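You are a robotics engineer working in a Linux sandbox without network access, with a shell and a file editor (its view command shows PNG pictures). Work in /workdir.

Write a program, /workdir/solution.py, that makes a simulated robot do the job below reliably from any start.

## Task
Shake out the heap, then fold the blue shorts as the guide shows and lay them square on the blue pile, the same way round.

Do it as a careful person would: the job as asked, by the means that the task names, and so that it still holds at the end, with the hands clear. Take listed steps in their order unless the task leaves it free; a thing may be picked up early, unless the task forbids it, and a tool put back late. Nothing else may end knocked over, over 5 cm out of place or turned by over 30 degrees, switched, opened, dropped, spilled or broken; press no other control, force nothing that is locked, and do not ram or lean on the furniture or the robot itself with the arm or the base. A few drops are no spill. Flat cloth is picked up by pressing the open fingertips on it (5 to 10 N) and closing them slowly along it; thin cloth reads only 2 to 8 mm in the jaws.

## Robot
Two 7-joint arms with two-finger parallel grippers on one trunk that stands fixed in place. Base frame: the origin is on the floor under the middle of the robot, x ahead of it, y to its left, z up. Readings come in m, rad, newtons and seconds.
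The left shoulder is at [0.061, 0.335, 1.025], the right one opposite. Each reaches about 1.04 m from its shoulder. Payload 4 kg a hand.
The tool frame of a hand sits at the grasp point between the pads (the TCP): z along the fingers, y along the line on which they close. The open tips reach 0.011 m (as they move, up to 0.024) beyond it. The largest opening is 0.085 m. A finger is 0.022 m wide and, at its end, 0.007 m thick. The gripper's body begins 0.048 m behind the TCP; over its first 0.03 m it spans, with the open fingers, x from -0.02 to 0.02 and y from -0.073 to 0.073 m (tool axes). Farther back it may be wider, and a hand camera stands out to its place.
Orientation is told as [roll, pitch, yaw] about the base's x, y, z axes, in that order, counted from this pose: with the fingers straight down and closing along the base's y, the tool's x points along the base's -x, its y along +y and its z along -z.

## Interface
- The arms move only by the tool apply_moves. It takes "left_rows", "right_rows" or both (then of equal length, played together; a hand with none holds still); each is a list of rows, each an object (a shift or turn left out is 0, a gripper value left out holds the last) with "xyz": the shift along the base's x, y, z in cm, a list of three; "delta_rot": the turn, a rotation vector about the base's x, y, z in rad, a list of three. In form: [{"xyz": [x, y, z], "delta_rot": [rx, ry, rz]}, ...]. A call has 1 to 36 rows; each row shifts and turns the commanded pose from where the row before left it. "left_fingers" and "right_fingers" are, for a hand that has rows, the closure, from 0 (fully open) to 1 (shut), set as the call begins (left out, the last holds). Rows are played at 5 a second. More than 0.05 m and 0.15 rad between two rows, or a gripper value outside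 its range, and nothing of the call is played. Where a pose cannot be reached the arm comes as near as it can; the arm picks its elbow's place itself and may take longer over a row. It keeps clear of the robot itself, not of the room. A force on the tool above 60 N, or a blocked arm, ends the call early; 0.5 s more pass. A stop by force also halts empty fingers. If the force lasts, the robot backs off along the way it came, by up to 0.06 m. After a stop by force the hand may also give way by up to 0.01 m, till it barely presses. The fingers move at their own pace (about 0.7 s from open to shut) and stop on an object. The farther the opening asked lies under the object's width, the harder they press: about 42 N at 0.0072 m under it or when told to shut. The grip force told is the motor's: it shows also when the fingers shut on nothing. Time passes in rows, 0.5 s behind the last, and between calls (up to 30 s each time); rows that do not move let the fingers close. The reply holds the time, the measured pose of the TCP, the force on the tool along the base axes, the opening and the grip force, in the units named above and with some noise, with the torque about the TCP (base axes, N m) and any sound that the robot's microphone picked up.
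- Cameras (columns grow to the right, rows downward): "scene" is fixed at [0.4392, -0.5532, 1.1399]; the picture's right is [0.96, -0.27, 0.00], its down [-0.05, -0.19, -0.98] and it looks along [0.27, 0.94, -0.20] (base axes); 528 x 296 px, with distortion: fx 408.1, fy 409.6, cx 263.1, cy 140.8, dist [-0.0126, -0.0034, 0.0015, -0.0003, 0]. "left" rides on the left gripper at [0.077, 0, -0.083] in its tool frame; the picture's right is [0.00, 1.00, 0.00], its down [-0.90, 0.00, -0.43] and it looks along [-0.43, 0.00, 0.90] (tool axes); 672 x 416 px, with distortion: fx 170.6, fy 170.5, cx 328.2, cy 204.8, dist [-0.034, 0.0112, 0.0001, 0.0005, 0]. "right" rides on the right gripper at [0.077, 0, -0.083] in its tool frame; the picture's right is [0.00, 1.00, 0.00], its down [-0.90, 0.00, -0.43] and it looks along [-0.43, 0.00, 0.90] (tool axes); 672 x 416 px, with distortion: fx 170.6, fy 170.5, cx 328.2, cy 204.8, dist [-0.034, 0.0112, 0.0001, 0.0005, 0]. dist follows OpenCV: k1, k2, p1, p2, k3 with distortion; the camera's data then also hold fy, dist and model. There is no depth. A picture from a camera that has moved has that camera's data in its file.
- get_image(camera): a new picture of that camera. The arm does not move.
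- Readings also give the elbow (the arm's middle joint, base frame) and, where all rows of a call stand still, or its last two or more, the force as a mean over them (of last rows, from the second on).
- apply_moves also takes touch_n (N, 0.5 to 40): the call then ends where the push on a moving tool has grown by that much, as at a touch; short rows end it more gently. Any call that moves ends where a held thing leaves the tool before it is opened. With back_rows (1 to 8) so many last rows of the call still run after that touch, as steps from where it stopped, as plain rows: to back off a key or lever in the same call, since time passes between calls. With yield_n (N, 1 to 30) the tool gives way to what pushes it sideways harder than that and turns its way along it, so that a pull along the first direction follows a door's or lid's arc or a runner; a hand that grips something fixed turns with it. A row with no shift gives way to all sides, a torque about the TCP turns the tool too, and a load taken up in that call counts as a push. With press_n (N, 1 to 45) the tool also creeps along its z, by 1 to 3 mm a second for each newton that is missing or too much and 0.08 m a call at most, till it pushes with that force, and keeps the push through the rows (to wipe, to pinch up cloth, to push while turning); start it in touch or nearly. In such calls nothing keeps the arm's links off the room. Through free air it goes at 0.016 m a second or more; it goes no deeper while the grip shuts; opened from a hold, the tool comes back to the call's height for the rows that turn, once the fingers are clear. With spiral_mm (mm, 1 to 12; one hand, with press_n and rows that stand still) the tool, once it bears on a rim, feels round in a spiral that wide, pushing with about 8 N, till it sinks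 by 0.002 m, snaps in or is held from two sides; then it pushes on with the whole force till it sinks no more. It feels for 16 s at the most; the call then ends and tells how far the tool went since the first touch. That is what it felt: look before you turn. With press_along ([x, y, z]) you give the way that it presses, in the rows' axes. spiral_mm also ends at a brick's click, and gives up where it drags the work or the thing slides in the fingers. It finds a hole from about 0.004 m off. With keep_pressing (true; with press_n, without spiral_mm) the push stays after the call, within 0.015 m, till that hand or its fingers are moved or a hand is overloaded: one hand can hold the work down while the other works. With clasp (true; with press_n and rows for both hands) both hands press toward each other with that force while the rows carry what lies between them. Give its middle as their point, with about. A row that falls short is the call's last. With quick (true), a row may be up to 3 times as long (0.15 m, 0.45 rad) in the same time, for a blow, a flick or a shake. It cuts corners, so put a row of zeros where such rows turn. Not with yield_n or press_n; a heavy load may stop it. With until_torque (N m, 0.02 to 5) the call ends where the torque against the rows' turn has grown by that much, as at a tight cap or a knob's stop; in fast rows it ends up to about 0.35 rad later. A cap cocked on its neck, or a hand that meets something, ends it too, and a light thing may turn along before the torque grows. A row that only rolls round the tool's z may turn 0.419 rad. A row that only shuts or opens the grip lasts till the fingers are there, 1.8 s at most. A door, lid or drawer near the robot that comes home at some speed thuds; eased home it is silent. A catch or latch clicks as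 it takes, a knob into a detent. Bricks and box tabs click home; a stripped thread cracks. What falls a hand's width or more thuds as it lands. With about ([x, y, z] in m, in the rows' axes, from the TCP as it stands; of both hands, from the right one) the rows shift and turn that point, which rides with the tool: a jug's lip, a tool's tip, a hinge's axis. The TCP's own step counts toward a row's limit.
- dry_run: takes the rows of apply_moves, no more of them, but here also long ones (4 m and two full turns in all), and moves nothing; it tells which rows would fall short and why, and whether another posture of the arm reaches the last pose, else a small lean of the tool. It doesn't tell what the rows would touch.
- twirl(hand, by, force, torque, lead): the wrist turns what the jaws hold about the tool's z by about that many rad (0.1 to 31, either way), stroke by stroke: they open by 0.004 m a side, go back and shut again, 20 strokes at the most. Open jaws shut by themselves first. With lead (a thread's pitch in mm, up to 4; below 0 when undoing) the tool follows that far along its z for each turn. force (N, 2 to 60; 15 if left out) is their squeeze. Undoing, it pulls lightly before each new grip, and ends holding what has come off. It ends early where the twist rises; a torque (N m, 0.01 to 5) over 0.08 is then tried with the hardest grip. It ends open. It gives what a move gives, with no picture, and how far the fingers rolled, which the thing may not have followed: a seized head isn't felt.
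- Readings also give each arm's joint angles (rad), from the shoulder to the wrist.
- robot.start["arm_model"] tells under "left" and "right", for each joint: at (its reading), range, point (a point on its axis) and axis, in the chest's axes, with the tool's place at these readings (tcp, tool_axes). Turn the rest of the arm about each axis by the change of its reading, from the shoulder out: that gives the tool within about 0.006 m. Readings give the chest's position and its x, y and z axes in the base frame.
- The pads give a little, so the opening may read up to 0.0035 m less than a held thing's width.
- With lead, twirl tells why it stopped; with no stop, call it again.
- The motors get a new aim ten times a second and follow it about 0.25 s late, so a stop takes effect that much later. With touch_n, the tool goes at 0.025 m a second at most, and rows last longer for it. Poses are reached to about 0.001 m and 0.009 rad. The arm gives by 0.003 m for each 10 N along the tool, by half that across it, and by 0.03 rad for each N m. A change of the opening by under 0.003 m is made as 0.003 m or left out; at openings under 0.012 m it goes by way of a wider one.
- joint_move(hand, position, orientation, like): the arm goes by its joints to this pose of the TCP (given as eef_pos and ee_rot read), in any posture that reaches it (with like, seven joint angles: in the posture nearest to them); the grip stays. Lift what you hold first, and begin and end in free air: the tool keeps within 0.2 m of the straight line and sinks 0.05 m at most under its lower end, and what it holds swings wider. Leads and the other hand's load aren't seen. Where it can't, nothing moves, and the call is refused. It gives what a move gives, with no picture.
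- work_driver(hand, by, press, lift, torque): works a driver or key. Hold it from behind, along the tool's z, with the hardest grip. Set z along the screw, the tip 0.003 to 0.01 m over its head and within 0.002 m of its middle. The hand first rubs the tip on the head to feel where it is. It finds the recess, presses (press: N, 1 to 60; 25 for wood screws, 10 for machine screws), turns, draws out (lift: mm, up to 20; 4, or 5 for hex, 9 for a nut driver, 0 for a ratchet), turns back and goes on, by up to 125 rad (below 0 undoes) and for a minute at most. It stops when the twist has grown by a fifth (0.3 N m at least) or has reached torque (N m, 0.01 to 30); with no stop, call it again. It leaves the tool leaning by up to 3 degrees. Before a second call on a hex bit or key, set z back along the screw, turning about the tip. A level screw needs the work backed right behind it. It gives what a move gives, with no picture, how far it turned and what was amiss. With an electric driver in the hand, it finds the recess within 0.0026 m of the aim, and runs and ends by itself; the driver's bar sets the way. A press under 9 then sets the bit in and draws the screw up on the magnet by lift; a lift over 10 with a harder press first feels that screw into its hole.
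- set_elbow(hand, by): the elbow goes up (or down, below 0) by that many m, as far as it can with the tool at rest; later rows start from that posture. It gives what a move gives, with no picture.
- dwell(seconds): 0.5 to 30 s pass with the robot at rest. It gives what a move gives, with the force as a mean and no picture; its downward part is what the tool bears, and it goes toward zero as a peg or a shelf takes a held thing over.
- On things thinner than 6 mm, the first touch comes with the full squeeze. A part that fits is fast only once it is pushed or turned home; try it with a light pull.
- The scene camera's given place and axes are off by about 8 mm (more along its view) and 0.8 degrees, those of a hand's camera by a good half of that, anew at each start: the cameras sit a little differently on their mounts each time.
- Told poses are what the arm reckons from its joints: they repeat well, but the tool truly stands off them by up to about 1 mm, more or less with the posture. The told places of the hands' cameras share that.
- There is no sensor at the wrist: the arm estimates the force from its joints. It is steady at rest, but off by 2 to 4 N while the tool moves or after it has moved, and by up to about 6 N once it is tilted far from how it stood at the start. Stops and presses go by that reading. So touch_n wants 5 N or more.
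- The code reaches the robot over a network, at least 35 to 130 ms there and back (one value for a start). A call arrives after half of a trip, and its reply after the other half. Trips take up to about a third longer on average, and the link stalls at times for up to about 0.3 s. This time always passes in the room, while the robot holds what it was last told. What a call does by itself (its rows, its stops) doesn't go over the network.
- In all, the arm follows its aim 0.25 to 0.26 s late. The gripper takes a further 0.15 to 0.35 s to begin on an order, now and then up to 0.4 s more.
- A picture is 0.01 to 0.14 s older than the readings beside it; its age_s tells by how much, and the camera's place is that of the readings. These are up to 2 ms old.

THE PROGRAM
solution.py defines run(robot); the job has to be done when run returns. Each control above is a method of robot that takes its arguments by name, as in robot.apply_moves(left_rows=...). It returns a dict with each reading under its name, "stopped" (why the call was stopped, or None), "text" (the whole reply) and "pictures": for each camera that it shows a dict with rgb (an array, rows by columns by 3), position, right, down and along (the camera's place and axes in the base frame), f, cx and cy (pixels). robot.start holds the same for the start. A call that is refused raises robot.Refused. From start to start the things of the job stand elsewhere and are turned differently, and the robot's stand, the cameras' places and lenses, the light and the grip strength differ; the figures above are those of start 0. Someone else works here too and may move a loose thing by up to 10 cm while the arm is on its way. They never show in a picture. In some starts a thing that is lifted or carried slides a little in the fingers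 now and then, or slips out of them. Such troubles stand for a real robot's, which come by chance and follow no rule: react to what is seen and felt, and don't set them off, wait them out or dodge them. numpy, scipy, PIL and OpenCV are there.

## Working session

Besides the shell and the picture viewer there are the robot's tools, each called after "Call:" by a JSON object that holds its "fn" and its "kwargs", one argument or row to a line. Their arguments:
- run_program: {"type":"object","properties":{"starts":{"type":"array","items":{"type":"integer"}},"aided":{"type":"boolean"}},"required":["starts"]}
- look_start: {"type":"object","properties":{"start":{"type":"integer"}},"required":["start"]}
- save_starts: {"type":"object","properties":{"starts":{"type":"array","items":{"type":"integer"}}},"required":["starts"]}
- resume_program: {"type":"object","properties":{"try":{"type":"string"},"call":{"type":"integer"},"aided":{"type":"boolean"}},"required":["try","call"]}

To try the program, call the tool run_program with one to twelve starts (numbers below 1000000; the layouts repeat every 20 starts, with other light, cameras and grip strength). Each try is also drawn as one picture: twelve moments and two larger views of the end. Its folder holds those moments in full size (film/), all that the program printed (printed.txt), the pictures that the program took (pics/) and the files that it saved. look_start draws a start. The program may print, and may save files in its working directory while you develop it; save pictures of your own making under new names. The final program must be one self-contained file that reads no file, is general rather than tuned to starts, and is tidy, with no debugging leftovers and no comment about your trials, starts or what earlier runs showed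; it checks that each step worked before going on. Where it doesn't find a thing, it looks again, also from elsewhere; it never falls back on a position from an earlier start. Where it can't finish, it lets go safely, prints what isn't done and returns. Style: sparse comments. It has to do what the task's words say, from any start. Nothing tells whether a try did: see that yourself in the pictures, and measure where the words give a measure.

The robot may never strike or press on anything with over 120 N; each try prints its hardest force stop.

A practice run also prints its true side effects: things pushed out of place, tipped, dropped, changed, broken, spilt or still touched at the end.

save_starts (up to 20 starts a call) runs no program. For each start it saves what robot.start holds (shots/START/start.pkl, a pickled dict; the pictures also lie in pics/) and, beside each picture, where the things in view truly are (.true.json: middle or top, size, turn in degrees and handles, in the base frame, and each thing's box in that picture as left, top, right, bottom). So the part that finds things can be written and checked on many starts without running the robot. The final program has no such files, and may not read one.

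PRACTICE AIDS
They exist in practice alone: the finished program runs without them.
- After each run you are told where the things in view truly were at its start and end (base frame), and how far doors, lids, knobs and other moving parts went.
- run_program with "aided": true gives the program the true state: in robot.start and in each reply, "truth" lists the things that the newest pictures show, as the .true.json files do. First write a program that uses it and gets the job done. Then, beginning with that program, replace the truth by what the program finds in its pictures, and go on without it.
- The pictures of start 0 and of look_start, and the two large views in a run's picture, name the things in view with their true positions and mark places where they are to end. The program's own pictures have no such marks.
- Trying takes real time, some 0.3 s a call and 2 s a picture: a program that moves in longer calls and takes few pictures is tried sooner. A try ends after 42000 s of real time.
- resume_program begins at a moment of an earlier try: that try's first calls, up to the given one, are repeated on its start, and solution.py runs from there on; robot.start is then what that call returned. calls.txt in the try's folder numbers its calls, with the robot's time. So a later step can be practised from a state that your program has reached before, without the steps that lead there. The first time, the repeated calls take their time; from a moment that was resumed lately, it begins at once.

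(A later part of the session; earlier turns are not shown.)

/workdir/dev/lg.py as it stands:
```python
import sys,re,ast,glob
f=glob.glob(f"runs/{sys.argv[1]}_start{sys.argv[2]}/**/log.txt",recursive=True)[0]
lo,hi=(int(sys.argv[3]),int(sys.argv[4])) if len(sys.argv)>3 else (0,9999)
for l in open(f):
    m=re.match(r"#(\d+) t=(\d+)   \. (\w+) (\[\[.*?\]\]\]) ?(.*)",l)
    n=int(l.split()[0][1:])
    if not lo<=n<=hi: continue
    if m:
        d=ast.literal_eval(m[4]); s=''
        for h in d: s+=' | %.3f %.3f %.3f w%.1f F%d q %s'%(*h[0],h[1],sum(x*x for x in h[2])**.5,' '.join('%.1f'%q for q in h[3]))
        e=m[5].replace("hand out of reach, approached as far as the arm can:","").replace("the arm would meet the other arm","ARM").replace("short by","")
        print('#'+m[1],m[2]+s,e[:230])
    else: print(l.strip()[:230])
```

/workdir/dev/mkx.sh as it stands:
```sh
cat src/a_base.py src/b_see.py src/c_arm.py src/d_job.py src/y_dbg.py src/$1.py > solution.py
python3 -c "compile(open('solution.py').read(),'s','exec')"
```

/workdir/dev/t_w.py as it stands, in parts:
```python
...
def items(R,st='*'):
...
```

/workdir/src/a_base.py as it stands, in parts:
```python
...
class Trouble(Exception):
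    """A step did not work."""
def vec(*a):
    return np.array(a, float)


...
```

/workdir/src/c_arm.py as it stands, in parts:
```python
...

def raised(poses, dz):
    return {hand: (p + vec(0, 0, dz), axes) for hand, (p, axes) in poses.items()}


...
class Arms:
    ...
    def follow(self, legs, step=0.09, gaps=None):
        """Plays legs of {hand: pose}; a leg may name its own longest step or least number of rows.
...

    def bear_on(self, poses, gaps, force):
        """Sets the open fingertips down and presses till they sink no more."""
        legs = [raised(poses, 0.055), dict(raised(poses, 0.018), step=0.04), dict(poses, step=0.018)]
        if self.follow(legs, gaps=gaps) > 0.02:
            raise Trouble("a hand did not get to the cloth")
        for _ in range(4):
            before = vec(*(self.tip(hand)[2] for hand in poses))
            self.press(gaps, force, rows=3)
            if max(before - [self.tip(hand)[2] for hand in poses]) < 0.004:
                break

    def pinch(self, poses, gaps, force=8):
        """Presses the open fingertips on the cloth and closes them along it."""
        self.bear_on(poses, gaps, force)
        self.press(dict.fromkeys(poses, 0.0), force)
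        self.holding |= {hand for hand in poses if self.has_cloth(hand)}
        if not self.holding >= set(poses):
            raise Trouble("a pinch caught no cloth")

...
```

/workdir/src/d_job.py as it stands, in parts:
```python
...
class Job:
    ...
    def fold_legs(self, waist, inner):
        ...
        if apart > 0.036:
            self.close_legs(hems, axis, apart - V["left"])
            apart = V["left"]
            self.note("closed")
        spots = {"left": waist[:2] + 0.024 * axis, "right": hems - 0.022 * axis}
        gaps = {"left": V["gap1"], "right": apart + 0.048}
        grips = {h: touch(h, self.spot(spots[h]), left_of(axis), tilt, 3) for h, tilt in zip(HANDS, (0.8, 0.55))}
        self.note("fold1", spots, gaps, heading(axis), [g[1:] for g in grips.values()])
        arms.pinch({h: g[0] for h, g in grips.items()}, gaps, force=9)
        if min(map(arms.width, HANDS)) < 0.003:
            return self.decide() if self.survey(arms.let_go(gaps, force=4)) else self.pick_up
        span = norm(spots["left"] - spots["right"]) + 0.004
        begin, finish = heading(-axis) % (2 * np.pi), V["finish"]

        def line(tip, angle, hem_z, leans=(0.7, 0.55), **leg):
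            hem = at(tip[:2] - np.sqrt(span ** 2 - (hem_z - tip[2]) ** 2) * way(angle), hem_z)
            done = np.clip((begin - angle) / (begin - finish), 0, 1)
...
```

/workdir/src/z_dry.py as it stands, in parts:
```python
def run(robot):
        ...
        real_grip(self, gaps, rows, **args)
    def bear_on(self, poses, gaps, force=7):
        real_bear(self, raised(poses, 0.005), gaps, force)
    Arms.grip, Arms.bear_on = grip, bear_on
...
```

```bash
cd /workdir; for k in 0 1 2 3; do echo == $k; python3 dev/lg.py 023 $k | cut -c1-260 | head -50; done
```

```text
== 0
#1 9 | 0.540 0.450 1.160 w85.1 F1 q -0.3 0.3 0.0 1.2 -0.1 1.5 0.3 | 0.376 0.005 1.007 w85.1 F1 q 0.8 0.4 -0.1 1.5 0.0 1.3 2.3 
#2 18 | 0.540 0.450 1.160 w85.1 F1 q -0.3 0.3 0.0 1.2 -0.1 1.5 0.3 | 0.540 -0.000 1.160 w85.1 F1 q 0.8 0.6 0.4 0.7 -0.1 1.7 -0.5 
#3 20 | 0.540 0.030 1.159 w85.1 F3 q 0.6 0.5 -0.1 0.8 0.2 1.6 -0.6 | 0.539 -0.421 1.161 w85.1 F0 q 0.1 0.3 0.5 1.2 -0.2 1.5 0.3 
#4 26 | 0.495 -0.267 0.904 w45.2 F1 q 1.2 1.0 0.1 0.9 0.6 1.1 -1.4 | 0.812 -0.357 0.892 w85.1 F1 q -0.5 1.2 -1.2 1.1 1.3 1.1 -0.6 ['left  row 5 (row 5: ARM;  0.019 m and 0.017 rad)']
#5 28 | 0.484 -0.345 0.769 w45.2 F1 q 1.3 1.4 0.1 0.5 0.6 1.1 -1.5 | 0.865 -0.345 0.769 w85.1 F1 q -0.4 1.4 -1.1 1.0 1.5 0.8 -0.7 
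#5 t=28 CASE 0.49 -0.345 0.0 0.7 0.87 over 0.009 miss 0.001 [0.005, 0.005]
#6 30 | 0.493 -0.338 0.891 w45.2 F3 q 0.8 1.2 -0.9 0.7 0.9 1.1 -0.3 | 0.867 -0.345 0.890 w85.1 F1 q -0.2 1.3 -1.2 0.6 1.3 1.3 -0.3 
#7 34 | 0.540 0.029 1.162 w85.1 F2 q 0.3 0.6 -0.8 0.8 0.6 1.7 -0.8 | 0.540 -0.420 1.160 w85.1 F1 q -0.9 0.7 -1.6 1.2 0.8 1.7 -0.4 
#8 38 | 0.540 0.029 1.162 w85.1 F2 q 0.3 0.6 -0.8 0.8 0.6 1.7 -0.8 | 0.540 -0.420 1.160 w85.1 F1 q -0.2 0.3 -0.0 1.2 -0.0 1.5 0.2 
#9 42 | 0.488 -0.308 0.867 w45.2 F1 q 1.1 1.2 -0.4 0.8 1.2 1.2 -1.7 | 0.866 -0.345 0.839 w85.1 F1 q -0.2 1.1 -0.6 1.0 0.8 0.7 -0.4 ['left  row 6 (row 6: ARM;  0.049 m and 0.07 rad)']
#10 46 | 0.484 -0.345 0.769 w45.2 F0 q 1.1 1.7 -1.7 0.6 2.6 1.6 -1.7 | 0.865 -0.344 0.769 w85.1 F1 q -0.2 1.2 -0.5 1.0 0.8 0.5 -0.5 
#10 t=46 CASE 0.49 -0.345 0.0 0.85 0.87 over 0.002 miss 0.001 [0.008, 0.004]
#11 48 | 0.495 -0.339 0.895 w45.2 F2 q 0.7 1.4 -1.7 0.6 1.7 1.4 -0.4 | 0.867 -0.345 0.890 w85.1 F2 q -0.2 1.2 -0.6 0.6 0.7 1.1 -0.2 
#12 51 | 0.540 0.031 1.160 w85.1 F3 q 0.2 0.9 -1.8 0.8 1.4 2.1 -1.1 | 0.540 -0.420 1.160 w85.1 F1 q -0.8 0.4 -0.9 1.2 0.3 1.5 -0.1 
#13 57 | 0.539 0.029 1.160 w85.1 F2 q 0.8 0.5 0.4 0.8 -0.1 1.6 -0.5 | 0.540 -0.420 1.160 w85.1 F1 q -0.8 0.4 -0.9 1.2 0.3 1.5 -0.1 
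#14 60 | 0.484 -0.345 0.767 w45.2 F2 q 1.5 1.5 0.7 0.7 0.3 0.9 -1.7 | 0.865 -0.345 0.769 w85.1 F3 q -0.2 1.2 -0.5 1.0 0.8 0.6 -0.5 
#14 t=60 CASE 0.49 -0.345 0.0 1.0 0.87 over 0.0 miss 0.001 [0.005, 0.004]
#15 62 | 0.496 -0.338 0.893 w45.2 F1 q 0.8 1.1 -0.7 0.7 0.7 1.1 -0.2 | 0.867 -0.344 0.891 w85.1 F1 q -0.2 1.2 -0.6 0.6 0.7 1.1 -0.2 
#16 64 | 0.541 0.030 1.161 w85.1 F1 q 0.4 0.6 -0.6 0.8 0.4 1.7 -0.8 | 0.541 -0.421 1.160 w85.1 F0 q -0.8 0.4 -0.9 1.2 0.3 1.5 -0.1 
#17 67 | 0.485 -0.355 0.769 w45.2 F1 q 1.1 1.3 -0.3 0.6 0.9 1.1 -1.4 | 0.865 -0.355 0.770 w85.1 F2 q -0.2 1.2 -0.5 1.0 0.8 0.5 -0.5 
#17 t=67 CASE 0.49 -0.355 -0.15 0.6 0.87 over 0.001 miss 0.0 [0.006, 0.006]
#18 69 | 0.492 -0.348 0.891 w45.2 F3 q 0.8 1.2 -0.9 0.7 0.9 1.1 -0.3 | 0.868 -0.354 0.891 w85.1 F1 q -0.2 1.2 -0.6 0.6 0.7 1.1 -0.2 
#19 71 | 0.539 0.030 1.160 w85.1 F1 q 0.3 0.6 -0.8 0.8 0.6 1.7 -0.8 | 0.539 -0.420 1.161 w85.1 F1 q -0.7 0.4 -0.8 1.2 0.3 1.5 -0.0 
#20 73 | 0.485 -0.355 0.769 w45.2 F1 q 1.1 1.3 -0.4 0.7 1.2 1.1 -1.7 | 0.865 -0.355 0.769 w85.1 F1 q -0.2 1.2 -0.5 1.0 0.7 0.5 -0.4 
#20 t=73 CASE 0.49 -0.355 -0.15 0.75 0.87 over 0.0 miss 0.001 [0.004, 0.007]
#21 76 | 0.494 -0.349 0.893 w45.2 F2 q 0.8 1.2 -0.9 0.7 1.0 1.1 -0.3 | 0.868 -0.355 0.891 w85.1 F2 q -0.2 1.2 -0.6 0.6 0.6 1.1 -0.2 
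#22 78 | 0.540 0.030 1.160 w85.1 F2 q 0.3 0.6 -0.9 0.8 0.7 1.8 -0.9 | 0.540 -0.420 1.159 w85.1 F1 q -0.7 0.4 -0.8 1.2 0.3 1.5 -0.0 
#23 80 | 0.483 -0.354 0.767 w45.2 F1 q 1.2 1.4 -0.4 0.8 1.5 1.1 -1.9 | 0.865 -0.354 0.770 w85.1 F1 q -0.2 1.2 -0.4 1.0 0.7 0.5 -0.4 
#23 t=80 CASE 0.49 -0.355 -0.15 0.9 0.87 over 0.0 miss 0.001 [0.002, 0.004]
#24 83 | 0.494 -0.348 0.893 w45.2 F2 q 0.8 1.2 -1.0 0.7 1.0 1.1 -0.4 | 0.868 -0.354 0.891 w85.1 F1 q -0.2 1.1 -0.6 0.6 0.6 1.1 -0.2 
#25 85 | 0.540 0.030 1.161 w85.1 F2 q 0.3 0.6 -0.9 0.8 0.7 1.8 -0.9 | 0.540 -0.421 1.160 w85.1 F1 q -0.7 0.4 -0.8 1.2 0.3 1.5 -0.0 
== 1
#1 9 | 0.540 0.450 1.159 w85.3 F2 q -0.3 0.3 -0.0 1.2 -0.0 1.5 0.3 | 0.377 0.006 1.103 w85.3 F2 q 0.8 0.4 -0.0 1.2 0.0 1.6 2.3 
#2 18 | 0.540 0.450 1.159 w85.3 F2 q -0.3 0.3 -0.0 1.2 -0.0 1.5 0.3 | 0.540 -0.000 1.160 w85.3 F2 q 0.8 0.6 0.4 0.7 -0.1 1.7 -0.5 
#3 20 | 0.539 0.029 1.160 w85.3 F4 q 0.5 0.5 -0.2 0.8 0.2 1.7 -0.7 | 0.540 -0.420 1.161 w85.3 F1 q 0.1 0.3 0.5 1.2 -0.2 1.5 0.3 
#4 24 | 0.493 -0.271 0.882 w45.2 F3 q 1.1 1.0 0.0 0.8 0.5 1.1 -1.3 | 0.865 -0.321 0.838 w85.3 F0 q 0.0 1.0 0.1 1.0 -0.1 0.6 0.1 ['left  row 6 (row 6: ARM;  0.065 m and 0.052 rad)']
#5 27 | 0.493 -0.276 0.874 w45.2 F2 q 1.1 1.1 0.0 0.8 0.5 1.1 -1.3 | 0.865 -0.319 0.821 w85.3 F2 q -0.1 1.1 -0.2 1.0 0.3 0.5 -0.2 ['left  row 1 (row 1: ARM;  0.025 m and 0.017 rad)']
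#6 29 | 0.485 -0.320 0.769 w45.2 F2 q 1.2 1.3 0.1 0.6 0.5 1.1 -1.4 | 0.865 -0.320 0.770 w85.3 F1 q -0.1 1.1 -0.2 1.0 0.3 0.5 -0.2 
#6 t=29 CASE 0.49 -0.32 0.0 0.55 0.87 over 0.0 miss 0.001 [0.01, 0.005]
#7 31 | 0.492 -0.315 0.892 w45.2 F2 q 0.8 1.2 -0.9 0.6 0.9 1.2 -0.3 | 0.867 -0.320 0.891 w85.3 F2 q -0.1 1.1 -0.2 0.6 0.2 1.0 -0.1 
#8 33 | 0.540 0.030 1.160 w85.3 F2 q 0.3 0.6 -0.8 0.8 0.6 1.7 -0.8 | 0.540 -0.420 1.159 w85.3 F1 q -0.4 0.3 -0.3 1.2 0.1 1.5 0.1 
#9 36 | 0.485 -0.311 0.845 w45.2 F1 q 1.1 1.2 -0.4 0.8 1.2 1.2 -1.7 | 0.864 -0.321 0.838 w85.3 F2 q -0.2 1.1 -0.5 1.0 0.7 0.6 -0.4 ['left  row 6 (row 6: ARM;  0.013 m and 0.017 rad)']
#10 37 | 0.485 -0.320 0.770 w45.2 F2 q 1.1 1.3 -0.4 0.7 1.2 1.2 -1.7 | 0.866 -0.319 0.771 w85.3 F2 q -0.2 1.2 -0.4 1.0 0.7 0.5 -0.4 
#10 t=37 CASE 0.49 -0.32 0.0 0.7 0.87 over 0.0 miss 0.001 [0.005, 0.003]
#11 40 | 0.494 -0.315 0.893 w45.2 F1 q 0.8 1.2 -0.9 0.6 0.9 1.2 -0.3 | 0.868 -0.320 0.891 w85.3 F1 q -0.1 1.2 -0.6 0.6 0.6 1.1 -0.2 
#12 42 | 0.540 0.030 1.161 w85.3 F2 q 0.3 0.6 -0.9 0.8 0.7 1.8 -0.9 | 0.540 -0.421 1.161 w85.3 F1 q -0.7 0.4 -0.8 1.2 0.3 1.5 -0.0 
#13 47 | 0.484 -0.320 0.768 w45.2 F2 q 1.5 1.4 0.7 0.8 0.2 0.9 -1.5 | 0.866 -0.319 0.770 w85.3 F1 q -0.2 1.2 -0.4 1.0 0.7 0.5 -0.4 
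#13 t=47 CASE 0.49 -0.32 0.0 0.85 0.87 over 0.0 miss 0.001 [0.003, 0.002]
#14 49 | 0.495 -0.315 0.894 w45.2 F2 q 0.8 1.1 -0.6 0.6 0.6 1.2 -0.2 | 0.868 -0.320 0.891 w85.3 F1 q -0.1 1.2 -0.6 0.6 0.6 1.1 -0.2 
#15 52 | 0.540 0.030 1.160 w85.3 F1 q 0.5 0.5 -0.4 0.8 0.3 1.7 -0.7 | 0.541 -0.420 1.160 w85.3 F2 q -0.7 0.4 -0.8 1.2 0.3 1.5 -0.0 
#16 54 | 0.485 -0.354 0.769 w45.2 F1 q 1.1 1.3 -0.2 0.7 0.7 0.9 -1.2 | 0.865 -0.354 0.770 w85.3 F1 q -0.2 1.2 -0.4 1.0 0.7 0.5 -0.4 
#16 t=54 CASE 0.49 -0.355 -0.3 0.55 0.87 over 0.0 miss 0.001 [0.003, 0.005]
#17 56 | 0.490 -0.349 0.891 w45.2 F3 q 0.8 1.2 -0.9 0.7 1.0 1.1 -0.3 | 0.867 -0.354 0.892 w85.3 F1 q -0.2 1.1 -0.5 0.6 0.5 1.1 -0.2 
#18 58 | 0.540 0.029 1.160 w85.3 F2 q 0.3 0.6 -0.9 0.8 0.7 1.8 -0.9 | 0.540 -0.420 1.160 w85.3 F1 q -0.7 0.3 -0.7 1.2 0.2 1.5 0.0 
#19 61 | 0.485 -0.354 0.770 w45.2 F1 q 1.0 1.3 -0.5 0.9 1.3 1.0 -1.6 | 0.866 -0.356 0.769 w85.3 F3 q -0.2 1.2 -0.4 1.0 0.6 0.5 -0.4 
#19 t=61 CASE 0.49 -0.355 -0.3 0.7 0.87 over 0.0 miss 0.002 [0.005, 0.002]
#20 63 | 0.493 -0.350 0.892 w45.2 F0 q 0.8 1.2 -1.0 0.7 1.0 1.1 -0.4 | 0.868 -0.356 0.891 w85.3 F1 q -0.1 1.1 -0.4 0.6 0.4 1.1 -0.1 
#21 65 | 0.539 0.031 1.160 w85.3 F2 q 0.3 0.7 -1.0 0.8 0.7 1.8 -0.9 | 0.540 -0.420 1.160 w85.3 F1 q -0.6 0.3 -0.6 1.2 0.2 1.5 0.1 
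#22 68 | 0.483 -0.353 0.768 w45.2 F3 q 1.1 1.3 -0.5 1.0 1.6 1.0 -1.9 | 0.865 -0.354 0.770 w85.3 F1 q -0.2 1.2 -0.3 1.0 0.5 0.5 -0.3 
#22 t=68 CASE 0.49 -0.355 -0.3 0.85 0.87 over 0.0 miss 0.001 [0.004, 0.006]
#23 72 | 0.494 -0.351 0.893 w45.2 F1 q 0.8 1.2 -1.1 0.7 1.1 1.1 -0.4 | 0.868 -0.354 0.889 w85.3 F1 q -0.1 1.1 -0.3 0.6 0.3 1.1 -0.1 
#24 74 | 0.539 0.031 1.159 w85.3 F3 q 0.2 0.7 -1.1 0.8 0.8 1.8 -0.9 | 0.539 -0.420 1.161 w85.3 F1 q -0.5 0.3 -0.5 1.2 0.1 1.5 0.1 
== 2
#1 8 | 0.540 0.450 1.160 w85.2 F2 q -0.3 0.3 0.0 1.2 -0.1 1.5 0.3 | 0.376 0.015 1.045 w85.2 F2 q 0.8 0.4 -0.0 1.4 0.0 1.4 2.3 
#2 17 | 0.540 0.450 1.160 w85.2 F1 q -0.3 0.3 0.0 1.2 -0.1 1.5 0.3 | 0.540 0.000 1.160 w85.2 F2 q 0.8 0.6 0.4 0.7 -0.1 1.7 -0.5 
#3 20 | 0.539 0.030 1.159 w85.2 F2 q 0.6 0.5 -0.1 0.8 0.2 1.7 -0.6 | 0.539 -0.420 1.160 w85.2 F2 q 0.1 0.3 0.5 1.2 -0.2 1.5 0.3 
#4 24 | 0.501 -0.281 0.884 w45.2 F3 q 1.2 1.1 0.1 0.8 0.6 1.1 -1.4 | 0.711 -0.335 0.836 w85.2 F1 q -0.1 1.0 -0.1 0.9 0.1 1.2 -0.0 ['left  row 6 (row 6: ARM;  0.071 m and 0.07 rad)']
#5 25 | 0.493 -0.336 0.769 w45.2 F1 q 1.3 1.3 0.1 0.6 0.7 1.1 -1.5 | 0.710 -0.336 0.768 w85.2 F1 q -0.1 1.1 -0.1 1.0 0.1 1.1 -0.0 
#5 t=25 CASE 0.5 -0.335 0.0 0.7 0.71 over 0.003 miss 0.001 [0.005, 0.004]
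#6 27 | 0.502 -0.329 0.893 w45.2 F1 q 0.7 1.2 -0.9 0.7 1.0 1.1 -0.3 | 0.710 -0.336 0.887 w85.2 F2 q -0.0 1.0 -0.1 0.8 0.1 1.4 -0.0 
#7 30 | 0.540 0.030 1.160 w85.2 F2 q 0.3 0.6 -0.9 0.8 0.7 1.7 -0.9 | 0.540 -0.419 1.159 w85.2 F2 q -0.3 0.3 -0.2 1.2 0.0 1.5 0.2 
#8 36 | 0.493 -0.336 0.769 w45.2 F1 q 1.5 1.5 1.1 0.7 -0.4 0.9 -1.3 | 0.710 -0.335 0.767 w85.2 F2 q -0.0 1.1 -0.1 1.0 0.1 1.1 -0.0 
#8 t=36 CASE 0.5 -0.335 0.0 0.85 0.71 over 0.0 miss 0.001 [0.004, 0.002]
#9 38 | 0.503 -0.330 0.894 w45.2 F1 q 0.9 1.1 -0.1 0.7 0.1 1.0 -0.0 | 0.710 -0.335 0.887 w85.2 F3 q -0.0 1.0 -0.1 0.8 0.1 1.3 -0.0 
#10 40 | 0.541 0.031 1.160 w85.2 F1 q 0.7 0.5 0.1 0.8 0.0 1.6 -0.6 | 0.540 -0.419 1.160 w85.2 F1 q -0.3 0.3 -0.2 1.2 0.0 1.5 0.2 
#11 43 | 0.505 -0.334 0.769 w45.2 F2 q 1.2 1.3 0.3 0.7 0.3 0.9 -1.2 | 0.708 -0.365 0.767 w85.2 F1 q -0.1 1.1 -0.1 1.0 0.1 1.1 -0.1 
#11 t=43 CASE 0.51 -0.335 -0.15 0.6 0.71 over 0.0 miss 0.001 [0.006, 0.004]
#12 44 | 0.512 -0.329 0.892 w45.2 F1 q 0.8 1.1 -0.7 0.6 0.7 1.1 -0.2 | 0.708 -0.366 0.887 w85.2 F1 q -0.1 1.0 -0.1 0.9 0.1 1.3 -0.0 
#13 46 | 0.540 0.030 1.160 w85.2 F1 q 0.4 0.6 -0.5 0.8 0.4 1.7 -0.8 | 0.540 -0.420 1.160 w85.2 F1 q -0.3 0.3 -0.1 1.2 0.0 1.5 0.2 
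#14 49 | 0.504 -0.335 0.769 w45.2 F2 q 1.1 1.3 -0.2 0.8 1.1 0.9 -1.7 | 0.708 -0.365 0.767 w85.2 F2 q -0.1 1.1 -0.1 1.0 0.1 1.1 -0.1 
#14 t=49 CASE 0.51 -0.335 -0.15 0.75 0.71 over 0.0 miss 0.001 [0.008, 0.004]
#15 51 | 0.513 -0.331 0.892 w45.2 F2 q 0.8 1.2 -0.9 0.6 0.9 1.1 -0.3 | 0.708 -0.365 0.887 w85.2 F1 q -0.1 1.0 -0.1 0.8 0.1 1.3 -0.0 
#16 53 | 0.540 0.031 1.160 w85.2 F1 q 0.3 0.6 -0.8 0.8 0.6 1.7 -0.8 | 0.540 -0.420 1.160 w85.2 F2 q -0.3 0.3 -0.2 1.2 0.0 1.5 0.2 
#17 55 | 0.514 -0.334 0.770 w45.2 F2 q 1.0 1.3 -0.5 0.7 1.1 1.0 -1.3 | 0.702 -0.392 0.767 w85.2 F1 q -0.1 1.1 -0.1 1.0 0.0 1.1 -0.2 
#17 t=55 CASE 0.52 -0.335 -0.3 0.55 0.71 over 0.0 miss 0.001 [0.006, 0.006]
#18 57 | 0.520 -0.331 0.892 w45.2 F2 q 0.8 1.2 -0.9 0.6 0.9 1.2 -0.3 | 0.702 -0.392 0.887 w85.2 F1 q -0.1 0.9 -0.1 0.9 0.1 1.3 -0.0 
#19 59 | 0.540 0.030 1.159 w85.2 F2 q 0.3 0.6 -0.9 0.8 0.7 1.7 -0.9 | 0.540 -0.419 1.161 w85.2 F1 q -0.3 0.3 -0.2 1.2 0.0 1.5 0.2 
#20 62 | 0.515 -0.334 0.769 w45.2 F3 q 1.0 1.3 -0.5 0.9 1.4 0.9 -1.6 | 0.702 -0.391 0.766 w85.2 F2 q -0.1 1.1 -0.1 1.0 0.1 1.1 -0.2 
#20 t=62 CASE 0.52 -0.335 -0.3 0.7 0.71 over 0.0 miss 0.001 [0.005, 0.003]
#21 64 | 0.522 -0.330 0.891 w45.2 F1 q 0.7 1.2 -1.0 0.7 1.0 1.1 -0.3 | 0.702 -0.391 0.886 w85.2 F0 q -0.1 0.9 -0.1 0.9 0.1 1.3 -0.0 
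#22 66 | 0.539 0.031 1.161 w85.2 F1 q 0.3 0.7 -1.0 0.8 0.7 1.8 -0.9 | 0.540 -0.420 1.160 w85.2 F1 q -0.3 0.3 -0.2 1.2 0.0 1.5 0.2 
== 3
#1 9 | 0.540 0.450 1.160 w85.2 F1 q -0.3 0.3 -0.0 1.2 -0.0 1.5 0.3 | 0.370 0.068 1.025 w85.2 F0 q 0.9 0.5 0.0 1.3 -0.0 1.4 2.2 
#2 18 | 0.540 0.450 1.160 w85.2 F1 q -0.3 0.3 -0.0 1.2 -0.0 1.5 0.3 | 0.540 0.000 1.160 w85.2 F1 q 0.8 0.6 0.4 0.7 -0.1 1.7 -0.5 
#3 20 | 0.540 0.030 1.160 w85.2 F2 q 0.5 0.5 -0.2 0.8 0.2 1.7 -0.7 | 0.540 -0.421 1.160 w85.2 F0 q 0.1 0.3 0.5 1.2 -0.2 1.5 0.3 
#4 23 | 0.488 -0.274 0.853 w45.2 F2 q 1.1 1.1 -0.0 0.8 0.4 1.1 -1.3 | 0.865 -0.290 0.838 w85.2 F1 q 0.1 1.0 0.1 1.0 -0.0 0.6 -0.0 ['left  row 6 (row 6: ARM;  0.023 m and 0.017 rad)']
#5 24 | 0.486 -0.291 0.770 w45.2 F1 q 1.1 1.2 0.0 0.8 0.5 1.0 -1.3 | 0.865 -0.290 0.770 w85.2 F1 q 0.1 1.1 0.1 1.0 -0.0 0.4 -0.0 
#5 t=24 CASE 0.49 -0.29 0.0 0.45 0.87 over 0.0 miss 0.001 [0.007, 0.007]
#6 26 | 0.491 -0.287 0.854 w45.2 F1 q 0.8 1.1 -0.6 0.8 0.8 1.1 -0.6 | 0.867 -0.290 0.860 w85.2 F1 q 0.1 1.1 0.0 0.7 -0.0 0.9 0.0 ['left  row 3 (row 3: ARM;  0.007 m and 0.052 rad)']
#7 28 | 0.540 0.030 1.160 w85.2 F2 q 0.4 0.6 -0.7 0.8 0.5 1.7 -0.8 | 0.540 -0.420 1.160 w85.2 F0 q -0.2 0.3 0.0 1.2 -0.1 1.5 0.2 
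#8 31 | 0.487 -0.281 0.847 w45.2 F1 q 1.1 1.1 -0.3 0.9 1.0 1.1 -1.6 | 0.864 -0.289 0.838 w85.2 F1 q 0.0 1.0 -0.1 1.0 0.2 0.6 -0.2 ['left  row 6 (row 6: ARM;  0.012 m and 0.017 rad)']
#9 33 | 0.484 -0.289 0.769 w45.2 F4 q 1.1 1.2 -0.3 0.9 1.0 1.1 -1.7 | 0.865 -0.290 0.770 w85.2 F0 q 0.0 1.1 -0.1 1.0 0.2 0.5 -0.2 
#9 t=33 CASE 0.49 -0.29 0.0 0.6 0.87 over 0.0 miss 0.001 [0.0, 0.006]
#10 35 | 0.492 -0.286 0.886 w45.2 F1 q 0.7 1.2 -0.9 0.7 0.9 1.3 -0.4 | 0.868 -0.290 0.891 w85.2 F3 q 0.0 1.1 -0.1 0.6 0.1 1.1 -0.0 ['left  row 4 (row 4: ARM;  0.006 m and 0.052 rad)']
#11 37 | 0.540 0.031 1.161 w85.2 F1 q 0.3 0.6 -0.9 0.8 0.7 1.7 -0.9 | 0.541 -0.420 1.161 w85.2 F1 q -0.3 0.3 -0.2 1.2 0.0 1.5 0.2 
#12 42 | 0.484 -0.290 0.769 w45.2 F4 q 1.5 1.3 0.6 1.0 0.2 0.8 -1.4 | 0.866 -0.290 0.769 w85.2 F1 q 0.0 1.1 -0.1 1.0 0.2 0.5 -0.2 
#12 t=42 CASE 0.49 -0.29 0.0 0.75 0.87 over 0.0 miss 0.001 [0.005, 0.004]
#13 44 | 0.495 -0.285 0.894 w45.2 F1 q 0.8 1.1 -0.6 0.7 0.6 1.2 -0.2 | 0.868 -0.290 0.891 w85.2 F1 q 0.0 1.1 -0.1 0.6 0.1 1.0 -0.0 
#14 46 | 0.539 0.030 1.160 w85.2 F2 q 0.4 0.5 -0.4 0.8 0.3 1.7 -0.7 | 0.540 -0.420 1.160 w85.2 F1 q -0.4 0.3 -0.2 1.2 0.0 1.5 0.2 
#15 49 | 0.472 -0.309 0.868 w45.2 F1 q 1.1 1.1 -0.2 0.7 0.7 1.2 -1.3 | 0.865 -0.347 0.840 w85.2 F1 q -0.1 1.1 -0.3 1.0 0.4 0.6 -0.2 ['left  row 6 (row 6: ARM;  0.048 m and 0.035 rad)']
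#16 51 | 0.472 -0.312 0.860 w45.2 F0 q 1.1 1.1 -0.2 0.7 0.7 1.2 -1.3 | 0.865 -0.344 0.812 w85.2 F1 q -0.2 1.1 -0.5 1.0 0.7 0.6 -0.4 ['left  row 1 (row 1: ARM;  0.034 m and 0.017 rad)']
#17 53 | 0.465 -0.344 0.769 w45.2 F1 q 1.2 1.3 -0.2 0.6 0.7 1.1 -1.4 | 0.865 -0.345 0.769 w85.2 F1 q -0.2 1.2 -0.4 1.0 0.7 0.5 -0.4 
#17 t=53 CASE 0.47 -0.345 -0.1 0.55 0.87 over 0.0 miss 0.001 [0.009, 0.005]
#18 54 | 0.471 -0.340 0.890 w45.2 F2 q 0.8 1.1 -0.7 0.7 0.7 1.1 -0.3 | 0.868 -0.345 0.891 w85.2 F0 q -0.1 1.2 -0.6 0.6 0.6 1.1 -0.2 
#19 57 | 0.541 0.030 1.160 w85.2 F1 q 0.4 0.6 -0.6 0.8 0.5 1.7 -0.8 | 0.540 -0.420 1.160 w85.2 F2 q -0.7 0.4 -0.8 1.2 0.2 1.5 -0.0 
#20 59 | 0.466 -0.335 0.848 w45.2 F2 q 1.2 1.2 -0.3 0.8 1.0 1.1 -1.6 | 0.865 -0.344 0.841 w85.2 F3 q -0.3 1.1 -0.7 1.0 1.0 0.7 -0.5 ['left  row 6 (row 6: ARM;  0.013 m and 0.017 rad)']
#21 61 | 0.464 -0.344 0.768 w45.2 F1 q 1.2 1.3 -0.3 0.7 1.1 1.0 -1.6 | 0.865 -0.346 0.768 w85.2 F0 q -0.3 1.2 -0.6 1.0 1.0 0.6 -0.6 
#21 t=61 CASE 0.47 -0.345 -0.1 0.7 0.87 over 0.0 miss 0.002 [0.007, 0.003]
#22 63 | 0.473 -0.339 0.890 w45.2 F1 q 0.8 1.2 -0.9 0.7 0.9 1.2 -0.3 | 0.867 -0.346 0.889 w85.2 F1 q -0.2 1.2 -0.8 0.6 0.8 1.1 -0.2 
#23 65 | 0.540 0.030 1.161 w85.2 F1 q 0.3 0.6 -0.8 0.8 0.6 1.7 -0.8 | 0.541 -0.420 1.159 w85.2 F0 q -0.8 0.5 -1.1 1.2 0.4 1.5 -0.1 
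#24 70 | 0.464 -0.344 0.768 w45.2 F2 q 1.5 1.3 0.6 0.8 0.3 0.8 -1.5 | 0.865 -0.345 0.770 w85.2 F2 q -0.3 1.2 -0.6 1.0 1.0 0.6 -0.5 
#24 t=70 CASE 0.47 -0.345 -0.1 0.85 0.87 over 0.0 miss 0.001 [0.006, 0.008]
#25 72 | 0.475 -0.340 0.894 w45.2 F2 q 0.8 1.1 -0.7 0.6 0.7 1.1 -0.2 | 0.868 -0.345 0.892 w85.2 F1 q -0.2 1.2 -0.8 0.6 0.8 1.1 -0.2 
#26 74 | 0.539 0.030 1.160 w85.2 F1 q 0.4 0.6 -0.5 0.8 0.4 1.7 -0.8 | 0.540 -0.419 1.159 w85.2 F1 q -0.8 0.5 -1.1 1.2 0.4 1.6 -0.1 
```

```bash
cd /workdir; ls runs | tail -12; for k in 0 1 2 3 4 5; do echo == $k; python3 dev/lg.py 024 $k 23 24 | grep -v true| cut -c1-260; done; grep -n "" runs/024_start1/log.txt | sed -n 36,40p | cut -c1-700
```

```text
023_start0
023_start1
023_start2
023_start3
024_start0
024_start1
024_start10
024_start19
024_start2
024_start3
024_start4
024_start5
== 0
#23 t=53 closed p5
#23 t=53 fold1 p5 {'left': [0.479, -0.339], 'right': [0.883, -0.323]} {'left': 0.05, 'right': 0.073} 0.04 [[0.01, 0.78], [0.04, 0.305]]
#24 55 | 0.493 -0.233 0.922 w50.5 F1 q 1.2 0.9 0.1 1.1 0.5 1.0 -1.4 | 0.863 -0.324 0.819 w73.3 F3 q 0.1 1.1 0.3 1.0 -0.4 0.6 0.3 ['left  row 5 (row 5: ARM;  0.064 m and 0.07 rad)']
== 1
#23 t=52 closed p5
#23 t=52 fold1 p5 {'left': [0.479, -0.375], 'right': [0.883, -0.375]} {'left': 0.05, 'right': 0.073} 0.0 [[-0.138, 1.098], [0.001, 0.309]]
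#24 54 | 0.493 -0.259 0.922 w49.5 F1 q 1.2 0.9 0.1 1.0 0.5 0.9 -1.3 | 0.862 -0.375 0.818 w73.5 F1 q 0.1 1.1 0.4 1.0 -0.6 0.7 0.4 ['left  row 5 (row 5: ARM;  0.069 m and 0.087 rad)']
== 2
#23 t=51 closed p5
#23 t=51 fold1 p5 {'left': [0.479, -0.341], 'right': [0.883, -0.353]} {'left': 0.05, 'right': 0.073} -0.03 [[-0.041, 0.721], [-0.022, 0.327]]
#24 53 | 0.488 -0.242 0.895 w50.1 F2 q 1.2 0.9 0.1 1.1 0.7 0.9 -1.5 | 0.864 -0.352 0.819 w73.2 F1 q 0.1 1.1 0.3 1.0 -0.5 0.6 0.3 ['left  row 6 (row 6: ARM;  0.042 m and 0.052 rad)']
== 3
#23 t=52 closed p5
#23 t=52 fold1 p5 {'left': [0.479, -0.374], 'right': [0.883, -0.358]} {'left': 0.05, 'right': 0.073} 0.04 [[-0.137, 1.216], [0.047, 0.328]]
#24 54 | 0.494 -0.258 0.928 w50.1 F3 q 1.2 0.9 0.2 1.0 0.4 0.9 -1.2 | 0.861 -0.359 0.818 w73.6 F1 q 0.1 1.1 0.4 1.0 -0.6 0.7 0.4 ['left  row 5 (row 5: ARM;  0.075 m and 0.087 rad)']
== 4
#23 t=51 closed p5
#23 t=51 fold1 p5 {'left': [0.479, -0.375], 'right': [0.883, -0.375]} {'left': 0.05, 'right': 0.073} 0.0 [[-0.138, 1.098], [0.001, 0.309]]
#24 53 | 0.494 -0.260 0.927 w49.9 F2 q 1.2 0.9 0.2 1.0 0.4 0.9 -1.2 | 0.862 -0.375 0.818 w72.8 F2 q 0.1 1.1 0.4 1.0 -0.6 0.7 0.4 ['left  row 5 (row 5: ARM;  0.075 m and 0.087 rad)']
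== 5
#23 t=52 closed p5
#23 t=52 fold1 p5 {'left': [0.479, -0.341], 'right': [0.883, -0.353]} {'left': 0.05, 'right': 0.073} -0.03 [[-0.041, 0.721], [-0.022, 0.327]]
#24 54 | 0.489 -0.240 0.902 w50.4 F1 q 1.2 0.9 0.1 1.1 0.7 0.9 -1.5 | 0.864 -0.352 0.819 w73.4 F1 q 0.1 1.1 0.3 1.0 -0.5 0.6 0.3 ['left  row 6 (row 6: ARM;  0.051 m and 0.052 rad)']
36:#23 t=52     true [[0.62, 0.484, 0.736], [0.604, 0.354, 0.736], [0.617, 0.365, 0.763], [0.591, 0.42, 0.737]] [0.672, 0.358, 0.803] 0.21 0.844
37:#24 t=54   . apply [[[0.493, -0.259, 0.922], 49.5, [1.0, -1.0, -0.0], [1.2, 0.9, 0.1, 1.0, 0.5, 0.9, -1.3]], [[0.862, -0.375, 0.818], 73.5, [-1.0, 1.0, -0.0], [0.1, 1.1, 0.4, 1.0, -0.6, 0.7, 0.4]]] ['left hand out of reach, approached as far as the arm can: row 5 (row 5: the arm would meet the other arm; short by 0.069 m and 0.087 rad)']
38:#25 t=55   . apply [[[0.493, -0.26, 0.921], 49.5, [-0.0, -2.0, 0.0], [1.2, 0.9, 0.1, 1.0, 0.5, 0.9, -1.3]], [[0.865, -0.376, 0.812], 73.5, [-1.0, 1.0, -0.0], [0.1, 1.1, 0.4, 1.0, -0.6, 0.7, 0.4]]] ['left hand out of reach, approached as far as the arm can: row 1 (row 1: the arm would meet the other arm; short by 0.035 m and 0.035 rad)']
39:#26 t=56   . apply [[[0.493, -0.261, 0.92], 49.5, [-1.0, -1.0, -0.0], [1.2, 0.9, 0.1, 1.0, 0.5, 0.9, -1.3]], [[0.866, -0.375, 0.807], 73.5, [-2.0, 1.0, -0.0], [0.1, 1.1, 0.4, 1.0, -0.6, 0.7, 0.4]]] ['left hand out of reach, approached as far as the arm can: row 1 (row 1: the arm would meet the other arm; short by 0.017 m and 0.017 rad)']
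40:#26 t=56 TROUBLE fold1 a hand did not get to the cloth
```

```bash
cd /workdir; python3 - <<'E'
import re
p='src/c_arm.py'; s=open(p).read()
s=s.replace('''def raised(poses, dz):
    return {hand: (p + vec(0, 0, dz), axes) for hand, (p, axes) in poses.items()}
''','''def raised(poses, dz, dy=0.0):
    return {hand: (p + vec(0, dy * (hand == "left"), dz), axes) for hand, (p, axes) in poses.items()}
''')
s=s.replace('''    def bear_on(self, poses, gaps, force):
        """Sets the open fingertips down and presses till they sink no more."""
        legs = [raised(poses, 0.055), dict(raised(poses, 0.018), step=0.04), dict(poses, step=0.018)]
        if self.follow(legs, gaps=gaps) > 0.02:
            raise Trouble("a hand did not get to the cloth")
''','''    def bear_on(self, poses, gaps, force, duck=False):
        """Sets the open fingertips down and presses till they sink no more; the left hand may duck under the right arm."""
        legs = [raised(poses, 0.065, 0.15), dict(raised(poses, 0.028, 0.07), step=0.05)] if duck else [raised(poses, 0.055)]
        last = [dict(raised(poses, 0.018), step=0.04), dict(poses, step=0.018)]
        if self.follow(legs + last, gaps=gaps) > 0.012 and self.follow(last) > 0.02:
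            raise Trouble("a hand did not get to the cloth")
''')
s=s.replace('''    def pinch(self, poses, gaps, force=8):
        """Presses the open fingertips on the cloth and closes them along it."""
        self.bear_on(poses, gaps, force)''','''    def pinch(self, poses, gaps, force=8, duck=False):
        """Presses the open fingertips on the cloth and closes them along it."""
        self.bear_on(poses, gaps, force, duck)''')
open(p,'w').write(s)
p='src/d_job.py'; s=open(p).read()
s=s.replace("arms.pinch({h: g[0] for h, g in grips.items()}, gaps, force=9)","arms.pinch({h: g[0] for h, g in grips.items()}, gaps, force=9, duck=True)")
open(p,'w').write(s)
p='src/z_dry.py'; s=open(p).read()
s=s.replace('''    def bear_on(self, poses, gaps, force=7):
        real_bear(self, raised(poses, 0.005), gaps, force)''','''    def bear_on(self, poses, gaps, force=7, duck=False):
        real_bear(self, raised(poses, 0.005), gaps, force, duck)''')
open(p,'w').write(s)
E
sh dev/mkx.sh z_dry
```

```text
(no output)
```

Call:
{"fn": "run_program", "kwargs": {
  "starts": [0,1,2,3,4,5,10,19],
  "aided": true
}}

```text
start 0: the program ran to its end; ended at 101 s after 46 calls; force stops 0; side effects: none; picture: runs/025_start0/film.png
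truly, at the start (base frame, m): blue shorts middle [0.641, 0.435, 0.767], its own corners (two of the hem, then the upper outer ends) [[0.619, 0.484, 0.736], [0.604, 0.354, 0.736], [0.617, 0.365, 0.763], [0.591, 0.42, 0.737]], the middle of its top edge [0.672, 0.358, 0.803], 21% lying open; folded blue shorts middle [0.688, -0.013, 0.759], turned -66.0 degrees; folded blue shorts middle [0.669, -0.005, 0.743], turned -67.0 degrees
truly, at the end (base frame, m): blue shorts middle [0.641, 0.435, 0.767], its own corners (two of the hem, then the upper outer ends) [[0.619, 0.484, 0.736], [0.604, 0.354, 0.736], [0.617, 0.365, 0.763], [0.591, 0.42, 0.737]], the middle of its top edge [0.672, 0.358, 0.803], 21% lying open; folded blue shorts middle [0.688, -0.013, 0.759], turned -66.0 degrees; folded blue shorts middle [0.669, -0.005, 0.743], turned -67.0 degrees
#0 t=0 0 {'finish': 1.0, 'gap1': 0.05, 'left': 0.025}
@25(0.21)
@45(0.21)
@80(0.21)

start 1: the program ran to its end; ended at 115 s after 48 calls; force stops 0; side effects: none; picture: runs/025_start1/film.png
truly, at the start (base frame, m): blue shorts middle [0.641, 0.435, 0.767], its own corners (two of the hem, then the upper outer ends) [[0.62, 0.484, 0.736], [0.604, 0.354, 0.736], [0.617, 0.365, 0.763], [0.591, 0.42, 0.737]], the middle of its top edge [0.672, 0.358, 0.803], 21% lying open; folded blue shorts middle [0.639, -0.03, 0.759], turned -91.0 degrees; folded blue shorts middle [0.628, -0.035, 0.743], turned -92.0 degrees
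truly, at the end (base frame, m): blue shorts middle [0.641, 0.435, 0.767], its own corners (two of the hem, then the upper outer ends) [[0.62, 0.484, 0.736], [0.604, 0.354, 0.736], [0.617, 0.365, 0.763], [0.591, 0.42, 0.737]], the middle of its top edge [0.672, 0.358, 0.803], 21% lying open; folded blue shorts middle [0.64, -0.03, 0.759], turned -91.0 degrees; folded blue shorts middle [0.628, -0.035, 0.743], turned -92.0 degrees
#0 t=0 1 {'finish': 1.45, 'gap1': 0.05, 'left': 0.025}
@25(0.21)
@46(0.21)
@88(0.21)

start 2: the program ran to its end; ended at 104 s after 45 calls; force stops 0; side effects: none; picture: runs/025_start2/film.png
truly, at the start (base frame, m): blue shorts middle [0.641, 0.435, 0.767], its own corners (two of the hem, then the upper outer ends) [[0.62, 0.484, 0.736], [0.604, 0.354, 0.736], [0.617, 0.365, 0.763], [0.591, 0.42, 0.737]], the middle of its top edge [0.672, 0.358, 0.803], 21% lying open; folded blue shorts middle [0.668, 0.08, 0.759], turned -83.0 degrees; folded blue shorts middle [0.659, 0.079, 0.743], turned -84.0 degrees
truly, at the end (base frame, m): blue shorts middle [0.641, 0.435, 0.767], its own corners (two of the hem, then the upper outer ends) [[0.62, 0.484, 0.736], [0.604, 0.354, 0.736], [0.617, 0.365, 0.763], [0.591, 0.42, 0.737]], the middle of its top edge [0.672, 0.358, 0.803], 21% lying open; folded blue shorts middle [0.668, 0.08, 0.759], turned -83.0 degrees; folded blue shorts middle [0.659, 0.079, 0.743], turned -84.0 degrees
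#0 t=0 2 {'finish': 1.0, 'gap1': 0.05, 'left': 0.025}
@24(0.21)
@48(0.21)
@81(0.21)

start 3: the program ran to its end; ended at 104 s after 46 calls; force stops 0; side effects: none; picture: runs/025_start3/film.png
truly, at the start (base frame, m): blue shorts middle [0.641, 0.435, 0.767], its own corners (two of the hem, then the upper outer ends) [[0.619, 0.484, 0.736], [0.604, 0.354, 0.736], [0.617, 0.365, 0.763], [0.591, 0.42, 0.737]], the middle of its top edge [0.672, 0.358, 0.803], 21% lying open; folded blue shorts middle [0.653, -0.045, 0.759], turned -97.0 degrees; folded blue shorts middle [0.642, -0.041, 0.743], turned -98.0 degrees
truly, at the end (base frame, m): blue shorts middle [0.641, 0.435, 0.767], its own corners (two of the hem, then the upper outer ends) [[0.619, 0.484, 0.736], [0.604, 0.354, 0.736], [0.617, 0.365, 0.763], [0.591, 0.42, 0.737]], the middle of its top edge [0.672, 0.358, 0.803], 21% lying open; folded blue shorts middle [0.653, -0.045, 0.759], turned -97.0 degrees; folded blue shorts middle [0.642, -0.041, 0.743], turned -99.0 degrees
#0 t=0 3 {'finish': 1.45, 'gap1': 0.05, 'left': 0.025}
@25(0.21)
@47(0.21)
@80(0.21)

start 4: the program ran to its end; ended at 104 s after 45 calls; force stops 0; side effects: none; picture: runs/025_start4/film.png
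truly, at the start (base frame, m): blue shorts middle [0.641, 0.435, 0.767], its own corners (two of the hem, then the upper outer ends) [[0.619, 0.484, 0.736], [0.604, 0.354, 0.736], [0.617, 0.365, 0.763], [0.591, 0.42, 0.737]], the middle of its top edge [0.672, 0.358, 0.803], 21% lying open; folded blue shorts middle [0.658, -0.049, 0.759], turned -99.0 degrees; folded blue shorts middle [0.649, -0.044, 0.743], turned -100.0 degrees
truly, at the end (base frame, m): blue shorts middle [0.641, 0.435, 0.767], its own corners (two of the hem, then the upper outer ends) [[0.619, 0.484, 0.736], [0.604, 0.354, 0.736], [0.617, 0.365, 0.763], [0.591, 0.42, 0.737]], the middle of its top edge [0.672, 0.358, 0.803], 21% lying open; folded blue shorts middle [0.659, -0.049, 0.759], turned -99.0 degrees; folded blue shorts middle [0.649, -0.044, 0.743], turned -100.0 degrees
#0 t=0 4 {'finish': 1.0, 'gap1': 0.05, 'left': 0.025}
@25(0.21)
@46(0.21)
@80(0.21)

start 5: the program ran to its end; ended at 103 s after 46 calls; force stops 0; side effects: none; picture: runs/025_start5/film.png
truly, at the start (base frame, m): blue shorts middle [0.641, 0.435, 0.767], its own corners (two of the hem, then the upper outer ends) [[0.619, 0.484, 0.736], [0.604, 0.354, 0.736], [0.617, 0.365, 0.763], [0.591, 0.42, 0.737]], the middle of its top edge [0.672, 0.358, 0.803], 21% lying open; folded blue shorts middle [0.667, 0.056, 0.759], turned -82.0 degrees; folded blue shorts middle [0.659, 0.055, 0.743], turned -83.0 degrees
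truly, at the end (base frame, m): blue shorts middle [0.641, 0.435, 0.767], its own corners (two of the hem, then the upper outer ends) [[0.619, 0.484, 0.736], [0.604, 0.354, 0.736], [0.617, 0.365, 0.763], [0.591, 0.42, 0.737]], the middle of its top edge [0.672, 0.358, 0.803], 21% lying open; folded blue shorts middle [0.667, 0.056, 0.759], turned -82.0 degrees; folded blue shorts middle [0.659, 0.055, 0.743], turned -83.0 degrees
#0 t=0 5 {'finish': 1.45, 'gap1': 0.05, 'left': 0.025}
@23(0.21)
@43(0.21)
@77(0.21)

start 10: the program ran to its end; ended at 109 s after 47 calls; force stops 0; side effects: none; picture: runs/025_start10/film.png
truly, at the start (base frame, m): blue shorts middle [0.641, 0.435, 0.767], its own corners (two of the hem, then the upper outer ends) [[0.62, 0.484, 0.736], [0.604, 0.354, 0.736], [0.617, 0.365, 0.763], [0.591, 0.42, 0.737]], the middle of its top edge [0.672, 0.358, 0.803], 21% lying open; folded blue shorts middle [0.664, -0.012, 0.759], turned -76.0 degrees; folded blue shorts middle [0.653, -0.009, 0.743], turned -77.0 degrees
truly, at the end (base frame, m): blue shorts middle [0.641, 0.435, 0.767], its own corners (two of the hem, then the upper outer ends) [[0.62, 0.484, 0.736], [0.604, 0.354, 0.736], [0.617, 0.365, 0.763], [0.591, 0.42, 0.737]], the middle of its top edge [0.672, 0.358, 0.803], 21% lying open; folded blue shorts middle [0.664, -0.012, 0.759], turned -76.0 degrees; folded blue shorts middle [0.653, -0.009, 0.743], turned -77.0 degrees
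#0 t=0 10 {'finish': 1.0, 'gap1': 0.05, 'left': 0.025}
@24(0.21)
@46(0.21)
@90(0.21)

start 19: the program ran to its end; ended at 106 s after 47 calls; force stops 0; side effects: none; picture: runs/025_start19/film.png
truly, at the start (base frame, m): blue shorts middle [0.641, 0.435, 0.767], its own corners (two of the hem, then the upper outer ends) [[0.619, 0.484, 0.736], [0.604, 0.354, 0.736], [0.617, 0.365, 0.763], [0.591, 0.42, 0.737]], the middle of its top edge [0.672, 0.358, 0.803], 21% lying open; folded blue shorts middle [0.659, 0.049, 0.759], turned -99.0 degrees; folded blue shorts middle [0.65, 0.054, 0.743], turned -100.0 degrees
truly, at the end (base frame, m): blue shorts middle [0.641, 0.435, 0.767], its own corners (two of the hem, then the upper outer ends) [[0.619, 0.484, 0.736], [0.604, 0.354, 0.736], [0.617, 0.365, 0.763], [0.591, 0.42, 0.737]], the middle of its top edge [0.672, 0.358, 0.803], 21% lying open; folded blue shorts middle [0.659, 0.049, 0.759], turned -99.0 degrees; folded blue shorts middle [0.65, 0.054, 0.743], turned -100.0 degrees
#0 t=0 19 {'finish': 1.45, 'gap1': 0.05, 'left': 0.025}
@24(0.21)
@46(0.21)
@82(0.21)
```

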